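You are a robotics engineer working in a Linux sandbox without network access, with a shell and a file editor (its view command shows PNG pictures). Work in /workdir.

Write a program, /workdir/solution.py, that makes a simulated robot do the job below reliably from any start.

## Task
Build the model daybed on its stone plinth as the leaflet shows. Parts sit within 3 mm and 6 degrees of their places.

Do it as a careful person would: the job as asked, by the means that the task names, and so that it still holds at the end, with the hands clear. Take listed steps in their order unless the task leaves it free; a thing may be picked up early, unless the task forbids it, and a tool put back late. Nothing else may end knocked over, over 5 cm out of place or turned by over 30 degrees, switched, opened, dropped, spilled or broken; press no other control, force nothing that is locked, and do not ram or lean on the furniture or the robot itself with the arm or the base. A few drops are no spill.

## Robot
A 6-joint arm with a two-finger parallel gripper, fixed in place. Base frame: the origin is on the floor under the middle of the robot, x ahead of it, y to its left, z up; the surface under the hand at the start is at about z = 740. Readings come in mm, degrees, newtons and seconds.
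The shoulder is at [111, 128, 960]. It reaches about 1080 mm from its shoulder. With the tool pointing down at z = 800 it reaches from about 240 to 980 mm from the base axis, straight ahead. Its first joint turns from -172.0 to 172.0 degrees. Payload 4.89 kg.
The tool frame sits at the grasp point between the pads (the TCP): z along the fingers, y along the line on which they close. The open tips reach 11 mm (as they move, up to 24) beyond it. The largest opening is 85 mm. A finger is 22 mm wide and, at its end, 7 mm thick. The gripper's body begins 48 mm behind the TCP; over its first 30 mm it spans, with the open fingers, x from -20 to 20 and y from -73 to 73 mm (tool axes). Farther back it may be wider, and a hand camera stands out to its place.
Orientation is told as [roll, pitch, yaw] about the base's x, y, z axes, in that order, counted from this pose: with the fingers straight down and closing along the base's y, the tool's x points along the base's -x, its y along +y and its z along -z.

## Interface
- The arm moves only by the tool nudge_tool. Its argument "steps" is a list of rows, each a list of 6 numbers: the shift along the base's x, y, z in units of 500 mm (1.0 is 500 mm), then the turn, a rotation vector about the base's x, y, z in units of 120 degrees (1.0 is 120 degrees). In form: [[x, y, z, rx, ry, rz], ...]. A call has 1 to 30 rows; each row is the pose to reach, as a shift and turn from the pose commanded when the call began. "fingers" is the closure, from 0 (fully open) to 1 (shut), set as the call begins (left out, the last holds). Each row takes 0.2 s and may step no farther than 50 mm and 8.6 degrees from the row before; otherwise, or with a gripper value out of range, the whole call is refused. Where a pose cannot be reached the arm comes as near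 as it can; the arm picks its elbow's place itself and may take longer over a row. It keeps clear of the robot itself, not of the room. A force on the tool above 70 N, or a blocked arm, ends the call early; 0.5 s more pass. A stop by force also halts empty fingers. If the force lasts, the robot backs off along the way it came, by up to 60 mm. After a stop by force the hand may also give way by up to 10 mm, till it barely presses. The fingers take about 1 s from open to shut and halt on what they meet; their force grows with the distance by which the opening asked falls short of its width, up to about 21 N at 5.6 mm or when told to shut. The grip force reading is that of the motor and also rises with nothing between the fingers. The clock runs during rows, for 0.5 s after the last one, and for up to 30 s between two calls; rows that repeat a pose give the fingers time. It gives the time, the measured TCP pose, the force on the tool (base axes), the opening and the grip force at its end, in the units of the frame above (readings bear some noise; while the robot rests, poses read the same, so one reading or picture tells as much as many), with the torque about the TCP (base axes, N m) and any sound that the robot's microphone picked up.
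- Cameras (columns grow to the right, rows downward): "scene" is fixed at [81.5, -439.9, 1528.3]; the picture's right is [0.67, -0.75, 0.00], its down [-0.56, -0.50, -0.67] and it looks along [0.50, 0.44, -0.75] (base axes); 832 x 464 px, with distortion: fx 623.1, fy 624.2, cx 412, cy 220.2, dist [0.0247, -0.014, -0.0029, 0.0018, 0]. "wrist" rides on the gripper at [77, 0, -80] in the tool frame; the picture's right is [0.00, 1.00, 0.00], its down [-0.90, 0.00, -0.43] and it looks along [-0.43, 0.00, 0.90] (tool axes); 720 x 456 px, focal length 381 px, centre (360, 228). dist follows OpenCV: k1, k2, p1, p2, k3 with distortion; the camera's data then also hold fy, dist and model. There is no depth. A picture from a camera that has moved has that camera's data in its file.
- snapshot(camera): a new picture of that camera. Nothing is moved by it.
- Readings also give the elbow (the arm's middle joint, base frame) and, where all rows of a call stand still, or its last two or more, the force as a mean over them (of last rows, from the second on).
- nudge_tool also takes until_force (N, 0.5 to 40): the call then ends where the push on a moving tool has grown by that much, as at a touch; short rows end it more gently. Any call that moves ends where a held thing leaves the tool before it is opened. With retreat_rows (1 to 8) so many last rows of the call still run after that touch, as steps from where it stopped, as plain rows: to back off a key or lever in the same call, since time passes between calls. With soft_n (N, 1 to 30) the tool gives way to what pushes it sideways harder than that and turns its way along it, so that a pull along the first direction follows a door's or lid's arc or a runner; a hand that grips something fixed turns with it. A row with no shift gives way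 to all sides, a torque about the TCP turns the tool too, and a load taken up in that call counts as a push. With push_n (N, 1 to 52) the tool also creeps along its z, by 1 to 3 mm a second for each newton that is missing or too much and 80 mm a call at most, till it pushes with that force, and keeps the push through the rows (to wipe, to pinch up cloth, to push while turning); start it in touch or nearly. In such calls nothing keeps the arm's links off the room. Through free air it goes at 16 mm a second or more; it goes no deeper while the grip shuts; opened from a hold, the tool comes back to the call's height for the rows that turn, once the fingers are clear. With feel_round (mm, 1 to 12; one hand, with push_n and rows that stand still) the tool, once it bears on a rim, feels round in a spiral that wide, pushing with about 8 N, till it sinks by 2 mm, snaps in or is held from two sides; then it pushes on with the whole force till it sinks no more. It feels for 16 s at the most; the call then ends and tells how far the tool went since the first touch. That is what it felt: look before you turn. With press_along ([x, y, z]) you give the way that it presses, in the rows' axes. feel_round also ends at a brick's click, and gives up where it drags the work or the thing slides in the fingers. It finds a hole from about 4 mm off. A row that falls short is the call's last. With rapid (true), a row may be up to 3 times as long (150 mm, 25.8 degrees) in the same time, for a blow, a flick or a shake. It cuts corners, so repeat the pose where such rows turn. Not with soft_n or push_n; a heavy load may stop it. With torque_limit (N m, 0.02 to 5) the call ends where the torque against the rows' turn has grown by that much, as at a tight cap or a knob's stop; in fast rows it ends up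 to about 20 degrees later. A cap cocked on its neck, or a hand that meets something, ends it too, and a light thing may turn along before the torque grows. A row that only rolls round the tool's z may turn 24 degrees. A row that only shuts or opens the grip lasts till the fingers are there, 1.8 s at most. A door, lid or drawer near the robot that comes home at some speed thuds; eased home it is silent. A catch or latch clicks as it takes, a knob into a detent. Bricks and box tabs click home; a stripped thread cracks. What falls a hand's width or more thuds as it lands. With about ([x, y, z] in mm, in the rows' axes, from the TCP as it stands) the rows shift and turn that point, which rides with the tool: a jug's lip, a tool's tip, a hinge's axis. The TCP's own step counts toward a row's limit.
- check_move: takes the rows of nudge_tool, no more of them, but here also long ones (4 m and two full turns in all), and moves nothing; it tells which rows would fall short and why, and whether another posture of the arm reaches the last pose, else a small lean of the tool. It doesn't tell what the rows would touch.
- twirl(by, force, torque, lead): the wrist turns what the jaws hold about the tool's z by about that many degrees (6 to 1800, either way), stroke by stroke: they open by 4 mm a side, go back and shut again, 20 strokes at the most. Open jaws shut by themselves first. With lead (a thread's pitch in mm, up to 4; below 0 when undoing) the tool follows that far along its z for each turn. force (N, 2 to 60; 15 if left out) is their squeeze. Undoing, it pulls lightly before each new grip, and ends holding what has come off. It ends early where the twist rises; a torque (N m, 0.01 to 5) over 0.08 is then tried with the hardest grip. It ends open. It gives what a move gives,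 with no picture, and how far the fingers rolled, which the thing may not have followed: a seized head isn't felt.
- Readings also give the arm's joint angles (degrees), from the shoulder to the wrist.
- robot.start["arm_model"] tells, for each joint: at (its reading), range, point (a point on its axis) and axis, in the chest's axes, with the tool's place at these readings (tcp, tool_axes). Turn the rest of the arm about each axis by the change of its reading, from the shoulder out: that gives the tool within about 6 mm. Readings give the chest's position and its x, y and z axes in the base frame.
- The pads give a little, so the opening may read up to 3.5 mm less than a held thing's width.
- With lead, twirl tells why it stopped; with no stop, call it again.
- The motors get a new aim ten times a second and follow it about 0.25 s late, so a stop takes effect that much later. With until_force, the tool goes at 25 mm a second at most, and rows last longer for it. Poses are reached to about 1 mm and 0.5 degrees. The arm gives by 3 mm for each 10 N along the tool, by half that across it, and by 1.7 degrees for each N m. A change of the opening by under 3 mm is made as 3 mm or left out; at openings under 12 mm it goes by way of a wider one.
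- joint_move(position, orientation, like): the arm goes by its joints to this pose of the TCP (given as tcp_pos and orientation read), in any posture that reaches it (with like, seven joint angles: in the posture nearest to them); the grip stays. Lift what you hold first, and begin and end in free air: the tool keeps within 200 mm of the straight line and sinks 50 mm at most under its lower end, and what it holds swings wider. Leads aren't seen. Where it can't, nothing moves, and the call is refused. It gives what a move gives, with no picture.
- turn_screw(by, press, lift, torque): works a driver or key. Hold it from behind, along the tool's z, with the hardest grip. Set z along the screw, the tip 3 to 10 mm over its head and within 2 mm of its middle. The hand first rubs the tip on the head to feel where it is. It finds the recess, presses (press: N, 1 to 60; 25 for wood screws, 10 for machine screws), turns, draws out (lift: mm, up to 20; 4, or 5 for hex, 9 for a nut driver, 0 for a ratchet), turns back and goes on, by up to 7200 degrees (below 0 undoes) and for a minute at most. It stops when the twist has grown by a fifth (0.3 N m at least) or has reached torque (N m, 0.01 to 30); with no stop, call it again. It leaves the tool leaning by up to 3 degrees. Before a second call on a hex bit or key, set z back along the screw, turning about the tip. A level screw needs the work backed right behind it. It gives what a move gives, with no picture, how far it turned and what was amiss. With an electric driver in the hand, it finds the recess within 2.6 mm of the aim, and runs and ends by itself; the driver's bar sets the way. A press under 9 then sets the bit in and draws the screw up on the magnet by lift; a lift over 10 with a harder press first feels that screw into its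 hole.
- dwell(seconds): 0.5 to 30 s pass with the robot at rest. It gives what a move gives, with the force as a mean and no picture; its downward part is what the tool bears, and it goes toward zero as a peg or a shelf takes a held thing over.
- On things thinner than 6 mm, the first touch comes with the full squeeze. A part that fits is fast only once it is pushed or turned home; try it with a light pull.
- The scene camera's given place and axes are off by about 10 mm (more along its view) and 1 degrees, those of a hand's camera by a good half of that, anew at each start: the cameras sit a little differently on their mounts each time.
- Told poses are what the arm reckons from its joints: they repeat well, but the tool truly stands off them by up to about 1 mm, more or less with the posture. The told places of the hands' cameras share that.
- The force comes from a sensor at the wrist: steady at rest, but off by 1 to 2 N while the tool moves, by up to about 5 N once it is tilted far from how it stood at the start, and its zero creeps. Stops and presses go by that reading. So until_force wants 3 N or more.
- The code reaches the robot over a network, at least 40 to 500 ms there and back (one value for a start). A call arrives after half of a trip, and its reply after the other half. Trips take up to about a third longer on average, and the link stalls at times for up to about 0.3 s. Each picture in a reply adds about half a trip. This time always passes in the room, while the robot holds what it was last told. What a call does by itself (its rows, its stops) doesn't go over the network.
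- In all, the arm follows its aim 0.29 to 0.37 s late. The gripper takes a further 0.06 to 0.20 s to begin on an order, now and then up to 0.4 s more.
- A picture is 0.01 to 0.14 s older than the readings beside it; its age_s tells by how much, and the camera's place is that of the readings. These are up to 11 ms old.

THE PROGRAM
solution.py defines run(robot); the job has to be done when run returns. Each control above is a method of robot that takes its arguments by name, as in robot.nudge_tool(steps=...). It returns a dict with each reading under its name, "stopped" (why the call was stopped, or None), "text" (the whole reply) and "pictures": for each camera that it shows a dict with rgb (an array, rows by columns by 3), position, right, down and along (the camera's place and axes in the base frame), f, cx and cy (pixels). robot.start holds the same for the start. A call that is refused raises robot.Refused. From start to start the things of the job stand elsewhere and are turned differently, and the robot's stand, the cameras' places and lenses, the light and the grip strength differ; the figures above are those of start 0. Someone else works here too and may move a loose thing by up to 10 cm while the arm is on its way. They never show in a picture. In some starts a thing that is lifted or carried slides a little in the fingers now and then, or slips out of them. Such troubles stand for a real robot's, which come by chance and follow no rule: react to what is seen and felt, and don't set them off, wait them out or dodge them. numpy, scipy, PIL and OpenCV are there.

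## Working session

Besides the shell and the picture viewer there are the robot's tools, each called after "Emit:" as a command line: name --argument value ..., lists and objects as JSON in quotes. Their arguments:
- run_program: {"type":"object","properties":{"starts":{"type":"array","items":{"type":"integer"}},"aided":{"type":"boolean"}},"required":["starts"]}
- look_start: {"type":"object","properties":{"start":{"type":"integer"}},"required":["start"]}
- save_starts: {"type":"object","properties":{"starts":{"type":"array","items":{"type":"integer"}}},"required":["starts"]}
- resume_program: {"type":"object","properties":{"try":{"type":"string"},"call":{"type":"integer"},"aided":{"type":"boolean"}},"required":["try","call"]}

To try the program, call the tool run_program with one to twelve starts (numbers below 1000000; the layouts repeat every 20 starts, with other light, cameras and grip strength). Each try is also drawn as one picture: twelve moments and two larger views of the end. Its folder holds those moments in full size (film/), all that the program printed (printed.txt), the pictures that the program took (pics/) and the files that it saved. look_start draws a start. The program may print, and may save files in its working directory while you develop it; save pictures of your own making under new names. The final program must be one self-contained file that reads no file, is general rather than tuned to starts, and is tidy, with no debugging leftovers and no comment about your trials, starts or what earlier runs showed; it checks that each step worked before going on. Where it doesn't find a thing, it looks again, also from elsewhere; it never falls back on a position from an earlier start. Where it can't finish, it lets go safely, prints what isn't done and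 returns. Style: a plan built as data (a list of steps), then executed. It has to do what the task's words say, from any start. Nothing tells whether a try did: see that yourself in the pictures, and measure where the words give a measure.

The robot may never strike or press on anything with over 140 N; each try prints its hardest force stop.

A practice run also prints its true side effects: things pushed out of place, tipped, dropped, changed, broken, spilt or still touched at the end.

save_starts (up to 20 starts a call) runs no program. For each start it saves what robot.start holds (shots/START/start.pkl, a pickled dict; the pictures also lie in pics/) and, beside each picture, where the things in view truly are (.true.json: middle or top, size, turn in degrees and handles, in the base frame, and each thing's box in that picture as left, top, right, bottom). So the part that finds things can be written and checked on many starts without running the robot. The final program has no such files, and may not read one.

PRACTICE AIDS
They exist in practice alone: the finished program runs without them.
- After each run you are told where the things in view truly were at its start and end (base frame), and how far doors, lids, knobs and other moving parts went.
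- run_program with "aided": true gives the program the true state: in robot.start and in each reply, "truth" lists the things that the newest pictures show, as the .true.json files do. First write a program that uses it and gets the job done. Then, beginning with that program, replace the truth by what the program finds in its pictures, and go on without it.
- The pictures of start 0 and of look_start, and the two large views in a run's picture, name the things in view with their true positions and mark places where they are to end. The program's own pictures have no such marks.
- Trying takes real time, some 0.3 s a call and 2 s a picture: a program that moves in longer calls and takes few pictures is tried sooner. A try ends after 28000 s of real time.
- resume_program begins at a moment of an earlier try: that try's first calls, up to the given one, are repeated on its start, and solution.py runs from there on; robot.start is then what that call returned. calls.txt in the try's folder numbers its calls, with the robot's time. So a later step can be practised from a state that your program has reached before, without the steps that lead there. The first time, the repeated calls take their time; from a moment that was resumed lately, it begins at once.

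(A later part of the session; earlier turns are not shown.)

```bash
cd /workdir; cat src/g_room.py src/h_grip.py src/i_plan.py
```

```text
# ---------------------------------------------------------------- the room

@dataclass(eq=False)
class Thing:
    """A part of the kit, where it is believed to be, and the step that has built it in."""
    kind: Kind
    pose: np.ndarray
    built: object = None

    @property
    def placed(self):
        return self.kind.solid, self.pose

    @property
    def middle(self):
        return carry(self.pose, self.kind.solid.middle)


class Room:
    """What is known of the bench and all that stands on it."""

    def __init__(self, plinth):
        self.plinth, self.bench = plinth, None
        self.holders, self.clutter, self.things = [], [], []

    def solids(self, *without):
        return ([(PLINTH, self.plinth)] * (self.plinth is not None) + self.holders + self.clutter
                + [thing.placed for thing in self.things if thing not in without])

    def loose(self, kind=None):
        return [thing for thing in self.things if not thing.built and kind in (None, thing.kind)]

    def missing(self, kind):
        return kind.count - sum(thing.kind is kind for thing in self.things)

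    def open_steps(self, plan):
        return [step for step in plan if not any(thing.built is step for thing in self.things)]

    def seat_of(self, step):
        """Where a step's part belongs; for one that goes into the seat frame, by where that has come to lie."""
        frames = [t for t in self.things if t.built and t.built is not step and t.kind.solid is FRAME and step.depth]
        return (frames[0].pose @ inverse(frames[0].built.seat) if frames else self.plinth) @ step.seat

    def in_place(self, step, T, tolerance=2.0):
        """Is a pose near enough to a step's seat? No part can lie lower than that, whatever it seems."""
        seat = step.kind.nearest(self.seat_of(step), T)
        T = shifted(T, np.clip(seat[2, 3] - T[2, 3], 0, 3) * Z)
        return same_pose(step.kind, T, seat, tolerance, 8) and abs(step_between(seat, T)[5]) < np.radians(2 * tolerance)

    def engaged(self, step, T):
        """Must a part that seems to be at this pose be in its seat? Just beside it, a firm one stands higher."""
        seat, middle = self.seat_of(step), step.kind.solid.middle
        return step.firm and same_pose(step.kind, T, seat, 11, 14) and (carry(T, middle) - carry(seat, middle))[2] < 2.5

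    def reseat(self, thing, T):
        """Takes a built part's place and turn from a measured pose; its height is that of its seat."""
        thing.pose = levelled(shifted(T, (self.seat_of(thing.built) - T)[2, 3] * Z))

    def settled(self, kind, T):
        """A pose that all but stands in a holder or rests on the table, brought to that height."""
        for place in RACKED.get(kind.name, ()):
            if same_pose(kind, T, self.bench @ place, 6, 3):
                return pose((*T[:2, 3], TABLE + place[2, 3]), turn(Z, bearing(T[:3, 0])))
        gap = carry(T, kind.solid.corners)[:, 2].min() - TABLE
        return shifted(T, -gap * Z) if gap < 1.6 and np.abs(T[2, :3]).max() > 0.999 else T

    def on_plinth(self, thing):
        return bool(near_by(*thing.placed, [(PLINTH_SPACE, self.plinth)], 3))

    def least_likeness(self, thing):
        """Less will do for a soft part, and on the model, where a part is seen against its own colour."""
        return FAINT if thing.kind.soft or self.on_plinth(thing) else LIKELY

    def move_model(self, plinth):
        for thing in self.things:
            if thing.built:
                thing.pose = plinth @ inverse(self.plinth) @ thing.pose
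        self.plinth = plinth

    def chart(self, *without):
        return Relief(Grid((-300, -1200), (1300, 900), 4.0), self.solids(*without))

    def close_up(self, point, *without):
        return Relief(around(point, 270, 1.0), self.solids(*without))

    def on_bench(self, points):
        local = carry(inverse(self.bench), points)
        return ((local >= BENCH.min(0)) & (local <= BENCH.max(0)))[..., :2].all(-1)

    def free_places(self, thing, R, count=4):
        """Poses of a thing so turned, in each heading that fits, on a few roomy spots of the table within reach."""
        solid, chart = thing.kind.solid, self.chart(thing)
        points = chart.grid.points(*np.indices(chart.grid.shape))
        clearance = ndimage.distance_transform_edt((chart.layer(0) < TABLE + 1) & self.on_bench(points))
        spots = points[::3, ::3][clearance[::3, ::3] > 5]
        reach = np.hypot(spots[:, 0], spots[:, 1])
        poses = [resting(solid, turn(Z, yaw) @ R, (0, 0)) for yaw in range(0, 360, 30)]
        room = np.array([clearance[chart.grid.cells(spots[:, None] + carry(T, solid.skin(20.0)))].min(1)
                         for T in poses]) * chart.grid.cell
        merit = room.clip(0, 70).mean(0) - np.abs(reach - 620) / 12 - np.linalg.norm(spots - thing.middle, axis=1) / 60
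        merit[(reach < 380) | (reach > 880) | (np.abs(bearing(spots.T)) > 76) | (room.max(0) < 20)] = -np.inf
        places = []
        for _ in range(count):
            if np.isfinite(merit).any():
                best = merit.argmax()
                places += [shifted(T, spots[best] * (1, 1, 0)) for T, gap in zip(poses, room[:, best]) if gap > 12]
                merit[np.linalg.norm(spots - spots[best], axis=1) < 70] = -np.inf
        return places


def route(arm, chart, goal, body, hub, anyhow):
    """Poses that take a body up, across and down to a goal that is known to be free, as clear of all as may be.

    Where it is tight, the way bends toward the hub. If it must be gone `anyhow`, the least faulty one will do.
    """
    start, best = arm.aim, (np.inf, None)

    def raised(T, height, inward):
        return shifted(T, max(height - T[2, 3], 0) * Z + inward * unit((hub - T)[:3, 3] * (1, 1, 0)))

    def rise(T, via):
        """Straight up for the first bit, so that the hand is free before it moves aside."""
        return [T, shifted(T, min(via[2, 3] - T[2, 3], 30) * Z), via]

    low = min(start[2, 3], goal[2, 3])
    options = itertools.product(low + np.array([0, 40, 80, 130, 190, 260, 340]), *[(0, 70, 160)] * 2)
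    for height, out, back in sorted(options, key=lambda o: o[0] + o[1] + o[2]):
        cost = (height - low + out + back) / 100
        if cost >= best[0]:
            break
        up, down = rise(start, raised(start, height, out)), rise(goal, raised(goal, height, back))[::-1]
        if not (anyhow or arm.kin.reaches(np.array(up[1:] + down), chart, 0).all()):
            continue
        up, down = ([T for a, b in zip(leg, leg[1:]) if apart(a, b)[0] > 1 for T in straight(a, b)]
                    for leg in (up, down))
        first, last = raised(start, height, out), raised(goal, height, back)
        path = up + up[-1:] + arm.swing(first, last) + [last] * bool(down) + down
        poses = np.array(path)
        faults = (~arm.kin.reaches(poses, chart, 0)).sum()
        if anyhow or not faults:
            over_goal = np.abs(poses - goal)[:, :2].max((1, 2)) < 1e-3
            faults += ((chart.headroom(poses, body, 0) < 2) & ~over_goal).sum()
            cost += 0.6 * (chart.headroom(poses, body, 16) < 16).sum() + 20 * faults
            if cost < best[0] and (anyhow or not faults):
                best = cost, path
    return best[1]


# ---------------------------------------------------------------- choosing a grip

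HOVER = 60.0
STEEPEST = 62.0


@dataclass(eq=False)
class Grip:
    """The tool's pose in the frame of the part that it holds. In an `edgy` grip the part may swing round."""
    tool: np.ndarray
    width: float
    cost: float
    edgy: bool = False

    def holds(self, gap):
        return gap > 4 if self.edgy else abs(gap + 0.5 - self.width) < 3


@dataclass
class Move:
    """A thing, the grip to take it by and the pose to leave it in; it is let go `drop` above that."""
    cost: float
    thing: Thing
    grip: Grip
    goal: np.ndarray
    take_gap: float
    leave_gap: float
    drop: float


@functools.cache
def grips_of(kind, rough):
    """The grips, rough or not, in which the pads get a fair hold of a part."""
    solid, grips = kind.solid, []
    centre = solid.skin(3.0).mean(0)
    for pinch in [pinch for pinch in kind.pinches if pinch.rough == rough]:
        axes = turn(X, pinch.roll).T
        closing, (other, up) = axes[pinch.axis], np.delete(axes, pinch.axis, axis=0)
        width = np.ptp(pinch.faces)
        pads = np.array([(x, y, tip_reach(width) - z) for y in both(width / 2 - 1.3)
                         for x in np.arange(-10, 11, 2.0) for z in np.arange(0.5, 30)])
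        behind_tips = pads[:, 2] < tip_reach(width) - 2
        fingers = Solid(finger_pieces(round(width + 3))).skin(2.5)
        for lean, side in itertools.product(range(-180, 180, 10), (0, 180)):
            R = turn(closing, lean) @ np.array([np.cross(up, closing), closing, -up]).T @ turn(Z, side)
            for spot, height in itertools.product(pinch.spots, pinch.heights):
                tool = pose(np.mean(pinch.faces) * closing + spot * other + height * up - tip_reach(width) * R[:, 2], R)
                touching = solid.distance(carry(tool, pads)) < 0
                area, deep = (part.reshape(2, -1).sum(1).min() for part in (touching, touching & behind_tips))
                if area >= 7 and deep >= 2 and solid.distance(carry(tool, fingers)).min() > 0.8:
                    lever = np.linalg.norm(np.cross(carry(tool, pads[touching]).mean(0) - centre, closing))
                    facing = 0.004 * spot * (other @ R[:, 0])
                    grips.append(Grip(tool, width, pinch.cost + 12 / area + lever / 100 - facing))
    return grips


def edgy_grips(thing, relief):
    """Grips on whatever edges a part offers as it lies, where friction will hold them."""
    solid, grips = thing.kind.solid, []
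    points = carry(thing.pose, np.vstack([solid.skin(2.0), solid.edge_samples()[0]]))
    yaws = bearing(thing.pose[:3, :3] @ solid.lengthwise) + np.arange(0, 360, 45 if solid.radius < 45 else 90)
    for yaw, lean, roll in itertools.product(yaws, mirrored(0, 20, 40), mirrored(0, 10, 20, 35)):
        R = upright(np.zeros(3), yaw, lean)[:3, :3] @ turn(X, roll)
        local = points @ R
        for x in np.arange(local[:, 0].min(), local[:, 0].max(), 9):
            strip = local[np.abs(local[:, 0] - x) < 11]
            for tip in strip[:, 2].min() + np.arange(4, min(np.ptp(strip[:, 2]) + 4, 36), 1.5):
                held = strip[strip[:, 2] < tip]
                low, high = held[:, 1].min(), held[:, 1].max()
                tips = np.array([(x + dx, y, tip) for dx in both(11) for y in (low - 7, low, high, high + 7)])
                if relief.over(tips @ R.T, 0).min() < 1 or high - low > 76:
                    break
                inner = held[(held[:, 2] < tip - 1.5) & (np.abs(held[:, 0] - x) < 9.5)]
                a, b = (inner[np.abs(inner[:, 1] - side) < 0.4][:, ::2] for side in (low, high))
                if len(a) and len(b) and high - low > 5:
                    askew = np.degrees(np.arctan2(np.linalg.norm(a[:, None] - b, axis=2).min(), high - low))
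                    tool = pose(R @ (x, (low + high) / 2, tip - tip_reach(high - low)), R)
                    bite = tip - max(a[:, 1].min(), b[:, 1].min())
                    cost = askew / 15 + abs(x - local[:, 0].mean()) / 30 + 2 / bite
                    grips += [Grip(inverse(thing.pose) @ tool, high - low, cost, True)] * int(askew < 28)
    return grips


def way_out(tool):
    """The way nearest to straight up in which the open jaws can leave a part; also for a stack of poses."""
    closing = tool[..., :3, 1]
    return unit(Z - closing * closing[..., 2:])


def reach_cost(kin, chart, tools, fine=False):
    """The cost of having the tool at these poses and over them; infinite where the arm can't.

    Upright tools with level jaws cost least. For `fine` work the camera has to look down from above.
    """
    tilt = np.degrees(np.arccos(np.clip(-tools[:, 2, 2], -1, 1)))
    allowed = (tilt < 36) & (tools[:, 2, 0] > -0.35) if fine else tilt < STEEPEST
    for rise in (0, HOVER + 15):
        lifted = tools.copy()
        lifted[:, :3, 3] += rise * way_out(tools)
        allowed &= kin.reaches(lifted, chart)
    q = kin.solve(lifted)[0]
    cost = ((tilt / 35) ** 2 + tilt / 50 + np.abs(tools[:, 2, 1])
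            + ramp(-q[:, 2], -35, -12) + 0.4 * ramp(np.abs(q[:, 5]), 120, 169))
    return np.where(allowed, cost, np.inf)


def jaw_room(relief, solid, T, grip, spares):
    """The cheapest opening at which the hand can come down on a part or leave it: (cost, opening)."""
    tool = T @ grip.tool
    way = way_out(tool)
    passed = [shifted(tool, rise * way) for rise in ((0,) if way[2] > 0.995 else (0, 12, 30, HOVER))]
    shut = relief.tightness(tool, hand_skin(round(grip.width)))
    best = np.inf, None
    for spare, cost in spares:
        gap = min(round(grip.width + spare), 85)
        if shut + cost < best[0]:
            cost += max(shut, *(relief.tightness(P, hand_skin(gap)) for P in passed))
            hand = carry(grip.tool, hand_skin(gap, 4.0))
            hand = hand[np.linalg.norm(hand - solid.middle, axis=1) < solid.radius + 45]
            if cost < best[0] and all(solid.distance(hand + rise * way @ T[:3, :3]).min() > 0.8
                                      for rise in (0, 6, 14, 26, 40)):
                best = cost, gap
    return best


TAKING, LEAVING = ((18, 0), (12, 0.15), (7, 0.5)), ((12, 0), (6, 0.2))


def plan_move(kin, room, thing, goals, drops=(0,), without=(), limit=np.inf, rough=None):
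    """The best way to bring a thing to one of some poses, or None. Things in `without` count as gone.

    If it need not be done finely, the `rough` grips that may be used as well are given.
    """
    solid, grips = thing.kind.solid, grips_of(thing.kind, False) + (rough or [])
    tools, chart = np.array([grip.tool for grip in grips]), room.chart(thing, *without)
    costs = reach_cost(kin, chart, thing.pose @ tools) + [grip.cost for grip in grips]
    usable = np.flatnonzero(np.isfinite(costs))
    if not len(usable) or not len(goals):
        return None
    costs = costs[usable, None] + np.array([reach_cost(kin, chart, goal @ tools[usable], rough is None)
                                            for goal in goals]).T

    @functools.cache
    def relief(x, y):
        return room.close_up(np.array([x, y]), thing, *without)

    @functools.cache
    def taking(grip):
        return jaw_room(relief(*thing.middle[:2]), solid, thing.pose, grip, TAKING)

    best = None
    for index in np.argsort(costs, axis=None):
        row, column = np.unravel_index(index, costs.shape)
        grip, goal = grips[usable[row]], goals[column]
        if costs[row, column] >= limit:
            break
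        take_cost, take_gap = taking(grip)
        for drop in drops:
            cost = costs[row, column] + take_cost + 0.4 * drop
            if cost < limit:
                there = relief(*np.round(carry(goal, solid.middle)[:2], -1))
                leave_cost, leave_gap = jaw_room(there, solid, shifted(goal, drop * Z), grip, LEAVING)
                if cost + leave_cost < limit:
                    limit = cost + leave_cost
                    best = Move(limit, thing, grip, goal, take_gap, leave_gap, drop)
    return best


def plan_parking(kin, room, thing, without=()):
    """A way to put a thing on a perch or a free spot, if may be so that it can be got further from there."""
    kind = thing.kind
    step = thing.built or next(step for step in room.open_steps(PLAN) if step.kind is kind)
    seats, gone = kind.twins(room.seat_of(step)), [thing, *without, *filter(room.on_plinth, room.loose())]
    others = [solid for solid in room.solids(thing, *without) if solid[0] not in HOLDERS]
    drops, rough = (0, 5, 10, 15) if kind.perches else (0,), grips_of(kind, True)
    better = [T for T, rest in (room.bench @ np.array(perch) for perch in kind.perches)
              if not near_by(kind.solid, T, others, 10)
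              and plan_move(kin, room, Thing(kind, rest), seats, step.drops, gone)]
    move, fallback = plan_move(kin, room, thing, better, drops, without, rough=rough), None
    if move:
        return move
    for R in kind.parks:
        stage = goals = room.free_places(thing, R)
        while move := plan_move(kin, room, thing, goals, drops, without, rough=rough):
            parked, fallback = Thing(kind, move.goal), fallback or move
            if (plan_move(kin, room, parked, seats, step.drops, gone)
                    or plan_move(kin, room, parked, better, drops, gone, rough=rough)):
                return move
            goals = [T for T in goals if apart(T, move.goal)[1] > 1]
        better += stage
    return fallback


def plan_rescue(kin, room, thing, without=()):
    """A way to take a thing anyhow and lay it on a free spot, tipped so that it falls toward its best side.

    Not for a firmly seated one: pulled askew it would jam, and lift the model.
    """
    kind, R = thing.kind, thing.pose[:3, :3]
    if thing.built and thing.built.firm:
        return None
    grips = grips_of(kind, True) + edgy_grips(thing, room.close_up(thing.middle, thing, *without))
    best = max((kind.parks[0][2] * (s, s, 1) for s in (-1, 1)), key=lambda up: up @ R[2])
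    axis = unit(np.cross(best, R[2]) + 0.02 * kind.solid.lengthwise)
    wrong = np.degrees(np.arccos(np.clip(best @ R[2], -1, 1)))
    for angle in sorted({min(wrong, most) for most in (100, 58, 35, 0)}, reverse=True):
        goals = room.free_places(thing, R @ turn(axis, angle), 3)
        if move := plan_move(kin, room, thing, goals, (0, 5, 10), without, rough=grips):
            return move
    return None


def plan_shove(kin, room, thing):
    """A way to bring a flat thing sideways into the clear with the open finger tips, or None.

    They push it from behind or, where there is no room for that, drag a long one by its top. Given
    are the tool's first pose, its shift, the opening, and whether it drags.
    """
    solid, relief, chart = thing.kind.solid, room.close_up(thing.middle, thing), room.chart(thing)
    (end, side, top), best = solid.high, (np.inf, None)
    gap = min(round(0.8 * end), 70)
    hand, manners = hand_skin(gap), (False, True) if end > 50 else (False,)
    if top > 16 or slope(thing.pose[:3, 2]) > 5:
        return None
    for drags, way, lean, camera, length in itertools.product(
            manners, both(unit(thing.pose[:3, 1] * (1, 1, 0))), (0, 15, 25, 35, 45), (0, 180), (20, 30, 45)):
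        R = turn(np.cross(Z, way), lean) @ turn(Z, bearing(way) + camera) @ DOWN
        points = hand @ R.T
        points[:, 2] += (height := (top if drags else 2.5) - points[:, 2].min())
        behind = (points[points[:, 2] < top + drags] @ way).max() + (-8 if drags else side + 3)
        start = pose(thing.middle * (1, 1, 0) + (TABLE + height) * Z - behind * way, R)
        swept = [shifted(start, way * (length + 3) * t) for t in (0, 0.5, 1)]
        there = shifted(thing.pose, length * way)
        cost = (reach_cost(kin, chart, np.array(swept)).max() + max(relief.tightness(T, hand) for T in swept)
                + relief.tightness(shifted(there, 2 * Z), solid.skin(4.0)) + 3 * drags - length / 200)
        if cost < best[0]:
            cost += min(grip.cost + jaw_room(relief, solid, there, grip, TAKING)[0]
                        for grip in grips_of(thing.kind, False) if grip.tool[2, 2] < -0.999)
            if cost < best[0]:
                best = cost, (start, length * way, gap, drags)
    return best[1]


# ---------------------------------------------------------------- the plan

@dataclass(eq=False)
class Step:
    """One part to put in. Its place is in the plinth's frame, with y toward the daybed's back.

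    It slides in over its last `depth` mm. Where the fingers can't follow it all the way, it is let
    go from one of the heights in `drops` and then pressed home. A `firm` part has no play. It counts
    as in if it comes to bear less than `slack` above its place. To pass a tall neighbour, it comes
    down by a `detour` along y. A pad is `tucked` in end first, and may then be slid `aside` along y
    till it meets the frame.
    """
    name: str
    place: tuple
    yaw: float = 0.0
    depth: float = 0.0
    drops: tuple = (0.0,)
    firm: bool = False
    slack: float = 4.5
    detour: float = 0.0
    tucked: bool = False
    aside: float = 0.0

    @property
    def kind(self):
        return KINDS[self.name]

    @property
    def seat(self):
        return pose(self.place, turn(Z, self.yaw))


# The aprons are set outward on their pins, so that they clear one another's shoulders.
PLAN = [
    *(Step('leg', (x, y, 6), depth=10, firm=True) for x, y in PINS),
    *(Step('short apron', (x, 0, 34), yaw=90, depth=21, firm=True) for x in both(PIN_X + 0.4)),
    *(Step('long apron', (0, y, 34), depth=17, firm=True, slack=2.5) for y in both(PIN_Y + 0.6)),
    Step('seat frame', (0, 0, 56), depth=11, firm=True, slack=2.5),
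    Step('yellow pad', (0, -19.3, 64), depth=4, slack=1.5, tucked=True, aside=-2.0),
    Step('red pad', (0, 18.6, 64), depth=12, drops=(5.8,), slack=1.5, tucked=True),
    *(Step('bolster', (x, 0, 76), yaw=90, slack=9) for x in both(86)),
    Step('low table', (0, 0, 76), yaw=90, slack=9),
    *(Step('cushion', (x, 0, 76), slack=9) for x in both(50)),
    Step('backrest', (0, 47, 58), depth=10, firm=True, slack=6),
    *(Step('armrest', (x, -5, 58), yaw=90, depth=10, drops=(0, 5.5), firm=True, slack=3, detour=-4)
      for x in both(106)),
]

# Looks at the plinth that calibrate the camera: turn from its bearing, elevation, distance.
CALIBRATION = [(-100, 65, 270), (-60, 85, 250), (0, 50, 290), (20, 88, 240), (90, 60, 270), (120, 85, 250)]
# Sets of close looks at a point, used in turn: turn from its bearing, elevation.
CLOSE_LOOKS = [((-70, 76), (0, 86), (70, 76), (0, 58)), ((-100, 70), (-35, 60), (35, 86), (95, 66)),
               ((-60, 62), (-20, 86), (40, 60), (110, 76))]
# Places on the bench to look at in a survey, with the elevation to look from.
SURVEY = ([(x, -370, 85) for x in range(-330, 331, 165)] + [(x, -220, 85) for x in range(330, -331, -165)]
          + [(-330, 60, 75)] + [(x, -70, 85) for x in range(-330, 331, 165)] + [(330, 60, 75)])
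```

```bash
cd /workdir; cat src/j_eyes.py src/l_job.py
```

```text
# ---------------------------------------------------------------- doing the job

TRIES = 16
MISFIT = 0.6  # px by which the views of a calibration may disagree
UNSEEN = Solid([box((-300, 1300), (-1200, 900), (TABLE, TABLE + 70), colour=PLAIN)]), np.eye(4)


class Moved(Trouble):
    """Something near a point, perhaps a built part that is now suspect, is not where it was believed to be."""

    def __init__(self, text, point, suspect=None):
        super().__init__(text)
        self.point, self.suspect = point, suspect


class Eyes:
    """Takes the hand to where it can see, and keeps the room up to date."""

    def __init__(self, arm):
        self.arm, self.room, self.surveys = arm, Room(None), 0
        self.directions, self.hunches, self.doubted = itertools.cycle(CLOSE_LOOKS), [], []
        self.gauge_views, self.faintest = [], 0.2
        self.room.clutter = [UNSEEN]

    def travel(self, goal, opening=None, load=None):
        """Goes over to a pose. The load is a held thing and its pose in the tool frame."""
        if not self.try_travel(goal, opening, load):
            raise Trouble('there is no clear way')

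    def try_travel(self, goal, opening, load=None):
        """Where there is no direct way, the hand first draws back into the open and sets its fingers there."""
        ahead = bearing((goal if self.room.plinth is None else self.room.plinth)[:3, 3])
        hub = upright(520 * heading(ahead) + (TABLE + 280) * Z, ahead)
        if self.take_route(goal, hub, opening, load):
            return True
        log('  !withdraw', self.arm.aim[:3, 3], goal[:3, 3])  #DBG
        self.take_route(hub, hub, None, load, anyhow=True)
        self.arm.follow([self.arm.aim] * 5, opening)
        return self.take_route(goal, hub, opening, load)

    def take_route(self, goal, hub, opening, load, anyhow=False):
        arm, room = self.arm, self.room
        body = [hand_skin(round(gap), 6.0) for gap in (arm.gap, arm.gap if opening is None else opening)]
        if load:
            body.append(carry(load[1], load[0].kind.solid.skin(6.0)))
        chart, body = room.chart(*(load or ())[:1]), np.vstack(body).astype(np.float32)
        path = route(arm, chart, goal, body, hub, anyhow)
        if path is None:
            return False
        if not arm.follow(path + [goal], opening):
            log('  !travel', step_between(goal, arm.pose), arm.force, arm.reply['text'][:300])  #DBG
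            raise Trouble('the arm was stopped on its way')
        arm.aim = arm.pose
        return True

    def look_at(self, point, distance, azimuth, elevation):
        """A view of a point, from about that direction; None if the hand can't get there."""
        arm, chart = self.arm, self.room.chart()
        outward = bearing(point)
        for farther, lower, swing in itertools.product((0, 50, 110), (0, 8, 16, 26), (0, 0.5, 1)):
            T = aimed(point, distance + farther, azimuth + swing * wrapped(outward - azimuth), elevation - lower)
            if (arm.kin.reaches(T[None], chart)[0] and chart.headroom([T], hand_skin(85, 6.0), 16)[0] > 16
                    and self.try_travel(T, 85)):
                return arm.look()
        return None

    def look_round(self, point, distance, directions):
        views = [self.look_at(point, distance, bearing(point) + turned, elevation) for turned, elevation in directions]
        return [view for view in views if view]

    def spot_plinth_from(self, lookouts):
        """The plinth's rough pose, from the first of some lookouts that shows it whole."""
        for point in lookouts:
            for distance in (450, 380, 420):
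                view = self.look_at(point, distance, bearing(point), 82)
                plinth, whole = spot_plinth(view) if view else (None, False)
                if plinth is None:
                    break
                point = plinth[:3, 3]
                if whole and distance != 450:
                    return plinth, view
        raise Trouble('the plinth is not to be seen')

    def find_plinth(self):
        """Finds the plinth where the scene camera is aimed, and calibrates the hand camera on it."""
        scene = self.arm.robot.start['pictures']['scene']
        aim = scene['position'] + scene['along'] * (TABLE - scene['position'][2]) / scene['along'][2]
        aim = aim - 80 * heading(bearing(aim))
        plinth, view = self.spot_plinth_from([turn(Z, swing) @ aim for swing in (0, -20, 10, -40)])
        top = plinth[:3, 3] + 16 * Z
        views = [view] + [self.look_at(top, distance, bearing(top) + turned, elevation)
                          for turned, elevation, distance in CALIBRATION]
        views = [view for view in views if view]
        self.arm.camera.seat = np.eye(4)
        plinth, misfit = calibrate(self.arm.camera, views, plinth, (20, 14, 10, 8, 4, 3, 2, 2))
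        log('plinth', plinth[:3, 3], bearing(plinth[:3, 0]), 'misfit', misfit, 'seat', self.arm.camera.seat[:3, 3])  #DBG
        if misfit > MISFIT:
            raise Trouble('the pictures of the plinth disagree')
        self.room.plinth, self.gauge_views = by_veins(levelled(plinth), views), views

    def refine_camera(self, views):
        """Calibrates anew with far views added: they tell the camera's roll from the plinth's turn."""
        camera, seat = self.arm.camera, self.arm.camera.seat
        plinth, misfit = calibrate(camera, self.gauge_views + views, self.room.plinth, FINE)
        log('refined', step_between(seat, camera.seat) * (1, 1, 1, 57, 57, 57), step_between(self.room.plinth, plinth) * (1, 1, 1, 57, 57, 57), misfit)  #DBG
        self.gauge_views = []
        if misfit < MISFIT:
            self.room.plinth = levelled(plinth)
        else:
            camera.seat = seat

    def find_bench(self):
        """Finds the bench's holders by the rails that stand in them."""
        room, views = self.room, []
        centre = room.plinth[:3, 3]
        for swings, ahead in (((-40, 0, 30), 230), ((-75, -20, 15), 160)):
            for swing in swings:
                azimuth = bearing(centre) + swing
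                views.append(self.look_at(centre + ahead * heading(azimuth), 400, azimuth, 64))
            views = [view for view in views if view]
            room.bench = locate_bench(views, centre)
            if room.bench is not None:
                break
        else:
            raise Trouble('the holders are not to be seen')
        self.gauge_views = self.gauge_views + views
        room.holders = [(solid, room.bench) for solid in HOLDERS]
        room.clutter = [UNSEEN, (WALLS, room.bench), (OTHER_KIT, room.bench), (LEAFLET, room.bench @ pose((0, 40, 0)))]

    def survey(self):
        """Looks over the whole bench for the loose parts, each time from other angles."""
        room = self.room
        turned, lower = ((0, 0), (35, 12), (-35, 12))[self.surveys % 3]
        self.surveys += 1
        azimuth = bearing(room.bench[:3, 1]) + turned
        views = [self.look_at(carry(room.bench, np.array([x, y, 0])), 380, azimuth, elevation - lower)
                 for x, y, elevation in SURVEY]
        views = [view for view in views if view]
        if self.gauge_views:
            self.refine_camera(views)
        group = [(solid, np.eye(4)) for solid in HOLDERS]
        room.bench = fit(group, room.bench, views, SLIDING, FINE)
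        room.holders = [(solid, room.bench) for solid in HOLDERS]
        leaflets = find_leaflets(views, room.bench) or [c for c in room.clutter if c[0] is LEAFLET]
        room.clutter = [(WALLS, room.bench), (OTHER_KIT, room.bench), *leaflets]
        corners = carry(room.bench, BENCH)
        self.take_stock(views, Grid(corners.min(0), corners.max(0), 3.0))

    def look_again(self, point, suspect=None):
        """Looks closely round a point where things may not be as believed."""
        room = self.room
        point = np.array([*point[:2], min(around(point, 20, 4.0).relief(room.solids()).mean() + 10, TABLE + 80)])
        views, built = self.look_round(point, 300, next(self.directions)), []
        if np.linalg.norm(point - room.plinth[:3, 3]) < 170:
            self.sight_model(views)
            built = [thing for thing in room.things if thing.built and (thing is suspect or not thing.built.depth)]
        self.take_stock(views, around(point, 210, 3.0), built, suspect)

    def hunt(self, kind):
        """Looks farther afield while a part of a kind is missing. In the end a faint trace on the model will do."""
        room, self.hunches = self.room, []
        if room.missing(kind):
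            self.look_again(room.plinth[:3, 3])
        if room.missing(kind):
            self.survey()
        hunches = [hunch for hunch in self.hunches if hunch[0].kind is kind]
        if room.missing(kind) and hunches:
            room.things.append(max(hunches, key=rating)[0])

    def check(self, thing, views, tolerance):
        """Corrects by some views what is believed of a thing. It takes good grounds to count a built one as loose.

        A loose one that fits but poorly is put in doubt, to be searched for anew.
        """
        room, kind = self.room, thing.kind
        solids = near_by(*thing.placed, room.solids(thing))
        T, score = pin_down(kind, kind.flips(thing.pose), views, solids, thorough=not thing.built)
        log('  check', kind.name, thing.middle, step_between(thing.pose, T) * (1, 1, 1, 57, 57, 57), score)  #DBG
        if thing.built:
            seat = kind.nearest(room.seat_of(thing.built), thing.pose)
            seated = likeness(alone(kind.solid), seat, best_views(kind.solid, seat, views), solids)
            log('    seated', seated, step_between(seat, T) * (1, 1, 1, 57, 57, 57))  #DBG
            if room.in_place(thing.built, T, tolerance) and score > FAINT:
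                room.reseat(thing, T if score > SURE else thing.pose)
                return
            if seated > max(score - 0.12, FAINT) or (score > FAINT and room.engaged(thing.built, T)):
                return
            thing.built = None
        thing.pose = room.settled(kind, T)
        if score < room.least_likeness(thing):
            room.things.remove(thing)
        elif score < clear_likeness(kind) and not room.on_plinth(thing):
            room.things.remove(thing)
            self.doubted.append((thing, score))

    def take_stock(self, views, grid, built=(), suspect=None):
        """Checks the loose things in a patch against views, then some built ones, and looks for missing ones."""
        room = self.room
        points = grid.points(*np.indices(grid.shape))
        for things in (room.loose(), built):
            count, self.doubted = len(room.things), []
            for thing in things:
                inside = ((thing.middle > points[0, 0]) & (thing.middle < points[-1, -1]))[:2].all()
                if inside and len(best_views(*thing.placed, views)) >= 3:
                    self.check(thing, views, 2.0 if thing is suspect else 2.8)
            if things is not built or len(room.things) < count:
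                self.find_missing(views, grid)
        log('  missing', [kind.name for kind in KINDS.values() if room.missing(kind)])  #DBG

    def find_missing(self, views, grid):
        """Searches a patch of the table by colour, and then the model by edges."""
        room = self.room
        hull = Hull(views, [thing.placed for thing in room.things] + [(OTHER_KIT, room.bench)])
        allowed = grid.relief(room.clutter) < TABLE + 5
        for kind in filter(room.missing, KINDS.values()):
            rivals = [(thing.pose, score) for thing, score in self.doubted if thing.kind is kind]
            for T, score in search(kind, room.missing(kind), hull, grid, allowed, room.solids(), rivals):
                room.things.append(Thing(kind, room.settled(kind, T)))
                hull.explain(kind.solid, T)
                log('  found', kind.name, room.things[-1].middle, round(bearing(T[:3, 0])), 'tilt', round(slope(T[:3, 2])), score)  #DBG
        views = best_views(PLINTH, room.plinth, views, 4)
        for kind in filter(room.missing, KINDS.values()) if len(views) > 2 else ():
            known = [(PLINTH, room.plinth)] + [thing.placed for thing in room.things if room.on_plinth(thing)]
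            T, score = comb(kind, views, known, room.plinth)
            log('  combed', kind.name, carry(T, kind.solid.middle), round(bearing(T[:3, 0])), 'tilt', round(slope(T[:3, 2])), score)  #DBG
            if score > TRACED:
                room.things.append(Thing(kind, T))
            elif score > HINTED:
                self.hunches.append((Thing(kind, T), score))

    def sight_model(self, views, held=None, reaches=()):
        """Brings the plinth, with all that is built on it, to where the views show it."""
        room = self.room
        firm = [thing for thing in room.things if thing.built and thing.built.firm]
        group = alone(PLINTH) + [(thing.kind.solid, inverse(room.plinth) @ thing.pose) for thing in firm]
        others = near_by(PLINTH, room.plinth, [t.placed for t in room.things if t not in firm and t is not held], 70)
        others += [held.placed] if held else []
        T, score = refit(group, [fit(group, room.plinth, views, SLIDING, reaches, others)], views, SLIDING, others)
        log('    model', step_between(room.plinth, T)[:3], apart(room.plinth, T)[1], score)  #DBG
        if score < (self.faintest if max(apart(room.plinth, T)) < 2.5 else 0.3):
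            return False
        room.move_model(T)
        return True

    def find_model(self):
        """Finds the plinth anew, after it seemed to have moved. If it has not, fainter views of it will do."""
        room = self.room
        centre = room.plinth[:3, 3]
        views = self.look_round(centre, 380, ((-40, 80), (40, 80)))
        if not self.sight_model(views):
            plinth, _ = self.spot_plinth_from([centre, turn(Z, -15) @ centre])
            room.move_model(min((plinth, plinth @ pose(R=turn(Z, 180))), key=lambda T: apart(T, room.plinth)[1]))
            views = self.look_round(plinth[:3, 3], 300, ((-40, 80), (40, 80)))
            if not self.sight_model(views, reaches=(20, 14, 10)):
                raise Trouble('the plinth is not to be seen')
        elif np.linalg.norm(room.plinth[:3, 3] - centre) < 2:
            self.faintest /= 2


class Builder:
    """Works through the plan, and deals with what goes wrong."""

    def __init__(self, robot):
        self.arm = Arm(robot)
        self.eyes = Eyes(self.arm)
        self.hands, self.room = Hands(self.eyes), self.eyes.room
        self.cleared, self.retaken, self.shoved = set(), Counter(), []

    def persist(self, act, *arguments):
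        """Repeats an act till it says that it is done."""
        trouble = None
        for _ in range(TRIES):
            try:
                if trouble:
                    self.recover(trouble)
                trouble = None
                if act(*arguments) is not False:
                    return
            except (Trouble, self.arm.robot.Refused, ValueError, LookupError) as caught:
                print('Trying again:', caught)
                if not isinstance(caught, Trouble): log('  !CRASH', __import__('traceback').format_exc())  #DBG
                trouble = caught
        raise Trouble(trouble or 'a part cannot be brought into a good position')

    def recover(self, trouble):
        held = self.hands.move
        self.put_back()
        if held:
            self.eyes.look_again(held.thing.middle)
        if isinstance(trouble, Moved):
            if trouble.point is None:
                self.eyes.find_model()
            else:
                self.eyes.look_again(trouble.point, trouble.suspect)

    def put_back(self):
        hands = self.hands
        if hands.move:
            hands.rise(30)
            hands.set_down(hands.source @ hands.hold, hands.move.take_gap)

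    def mount(self, step):
        """One go at a step. False if it only made ready for the next go."""
        room, kin = self.room, self.arm.kin
        if not room.open_steps([step]):
            return True
        self.eyes.hunt(step.kind)
        goals, move = step.kind.twins(room.seat_of(step)), None
        inside = [thing for thing in room.loose() if near_by(step.kind.solid, goals[0], [thing.placed], 1)]
        for thing in inside:
            if thing.kind is step.kind and (room.in_place(step, thing.pose) or room.engaged(step, thing.pose)):
                thing.pose, thing.built = step.kind.nearest(goals[0], thing.pose), step
                if step.tucked:
                    self.hands.bed_down(thing)
                return True
        if len(inside) > sum(thing.kind is step.kind for thing in inside[:1]) and self.park(self.parkings(inside)):
            return False
        things = room.loose(step.kind)
        things = [thing for thing in things if thing in inside] or list(filter(room.on_plinth, things)) or things
        if not things:
            raise Trouble(f'no {step.name} is to be seen')
        if not step.depth and room.in_place(step, things[0].pose, 6):
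            goals = [shifted(goal, (goal - things[0].pose)[:3, 3] * (0.5, 0.5, 0)) for goal in goals]
        for thing in things:
            move = plan_move(kin, room, thing, goals, step.drops, limit=move.cost if move else np.inf) or move
        log('STEP', step.name, step.place, move and describe(move))  #DBG
        if (move is None or move.cost > 1.5 + 0.4 * move.drop) and self.shove_clear(step, things, goals, move):
            return False
        if move is None:
            if not self.park(self.remedies(step, things, goals)):
                raise Moved(f'there is no way to take the {step.name}', things[0].middle)
            return False
        self.hands.take(move)
        if not self.taken_well(step, move):
            return False
        self.hands.put_in(step)
        self.inspect(move.thing)
        return bool(move.thing.built)

    def taken_well(self, step, move):
        """Checks a hold by the opening and by the picture. A doubtful one is given up, but not for ever."""
        excess, earlier = self.arm.gap - move.grip.width, self.retaken[step]
        if step.kind.solid is BOLSTER and excess < -0.55 and earlier < 4:
            self.retaken[step] += 1
            self.roll_over(move.thing)
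            return False
        if not step.kind.soft and (excess > 0.35 and earlier < 3 or self.hands.clearness < 0.4 and not earlier):
            self.retaken[step] += 1
            raise Trouble(f'the {step.name} does not sit in the fingers as it should')
        return True

    def roll_over(self, thing):
        """Rolls a bolster off its side, on which it looks as ever but is narrower; else it gives it more room."""
        self.put_back()
        middle = pose(thing.kind.solid.middle)
        for T in (thing.pose @ middle @ pose(R=turn(X, 90)) @ inverse(middle), thing.pose):
            thing.pose = T
            if self.park(self.parkings([thing])):
                break

    def shove_clear(self, step, things, goals, move):
        """Pushes a part into the clear, if it can then be taken much better; from one spot twice at most."""
        room, kin = self.room, self.arm.kin
        for thing in [move.thing] if move else things:
            earlier = sum(np.linalg.norm(spot - thing.middle) < 8 for spot in self.shoved)
            shove = earlier < 2 and plan_shove(kin, room, thing)
            if shove and plan_move(kin, room, Thing(thing.kind, shifted(thing.pose, shove[1])), goals, step.drops,
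                                   [thing], move.cost - 1 if move else np.inf):
                log('  shove')  #DBG
                self.shoved.append(thing.middle)
                self.hands.shove(thing, *shove)
                return True
        return False

    def parkings(self, things):
        """Moves that put one of some things aside, the better first."""
        for planner in (plan_parking, plan_rescue):
            moves = [planner(self.arm.kin, self.room, thing) for thing in things]
            yield from sorted(filter(None, moves), key=lambda move: move.cost)

    def remedies(self, step, things, goals):
        """Moves that might help a step on: one of its own parts laid better, or another put out of the way."""
        room, kin, later = self.room, self.arm.kin, PLAN[PLAN.index(step) + 1:]
        places = [thing.placed for thing in things] + [(step.kind.solid, goals[0])]
        others = [other for other in room.things if other not in things and other.built in (None, *later)
                  and near_by(*other.placed, places, 70)]
        ideal = [Thing(step.kind, T) for T in room.free_places(things[0], np.eye(3), 2)[::5]]
        if any(plan_move(kin, room, thing, goals, step.drops, things) for thing in ideal):
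            yield from self.parkings(things)
        yield from self.parkings([other for other in others
                                  if any(plan_move(kin, room, thing, goals, step.drops, [other]) for thing in things)])
        yield from self.parkings([other for other in others if any(
            plan_parking(kin, room, thing, [other]) and not plan_parking(kin, room, thing) for thing in things)])
        for other in sorted(others, key=lambda other: -later.index(other.built) if other.built else -len(later)):
            if (step, other) not in self.cleared:
                self.cleared.add((step, other))
                yield from self.parkings([other])

    def park(self, moves):
        """Does the first of some moves that put a thing aside. False if there is none."""
        move = next(moves, None)
        if move:
            log('  park', move.thing.kind.name, describe(move))  #DBG
            self.hands.take(move)
            self.hands.set_down(shifted(move.goal, move.drop * Z), move.leave_gap)
            self.eyes.look_again(move.thing.middle)
        return bool(move)

    def inspect(self, thing):
        """Checks that a part that was let go lies in its place; in doubt it is looked at from all sides."""
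        room, group, views = self.room, alone(thing.kind.solid), [self.arm.look()]
        self.eyes.sight_model(views)
        others = near_by(*thing.placed, room.solids(thing))
        T, score = refit(group, [thing.pose], views, SEATED, others)
        log('    inspect', step_between(thing.pose, T) * (1, 1, 1, 57, 57, 57), likeness(group, thing.pose, views, others), score)  #DBG
        if score < (FAINT if thing.kind.rail else LIKELY) or not room.in_place(thing.built, T):
            self.eyes.look_again(thing.middle, thing)
        elif score > SURE:
            room.reseat(thing, T)

    def advance(self):
        """Does the first step that is open; with none left, looks the model over. True if all is well."""
        steps = self.room.open_steps(PLAN)
        if steps:
            self.persist(self.mount, steps[0])
            return False
        self.persist(self.eyes.look_again, self.room.plinth[:3, 3])
        return not self.room.open_steps(PLAN)

    def build(self):
        try:
            for act in (self.eyes.find_plinth, self.eyes.find_bench, self.eyes.survey):
                self.persist(act)
            if not any(self.advance() for _ in range(len(PLAN) + TRIES)):
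                raise Trouble('parts keep leaving their places')
        except Trouble as trouble:
            self.give_up(trouble)
        self.hands.rise(HOVER)

    def give_up(self, trouble):
        """Lets go safely and tells what is left to do."""
        try:
            self.put_back()
        except (Trouble, self.arm.robot.Refused):
            if self.hands.move:
                self.hands.sink()
                self.hands.let_go(self.hands.move.take_gap)
        print(f'Giving up: {trouble}. Not put in:', ', '.join(step.name for step in self.room.open_steps(PLAN)))


def run(robot):
    Builder(robot).build()
```

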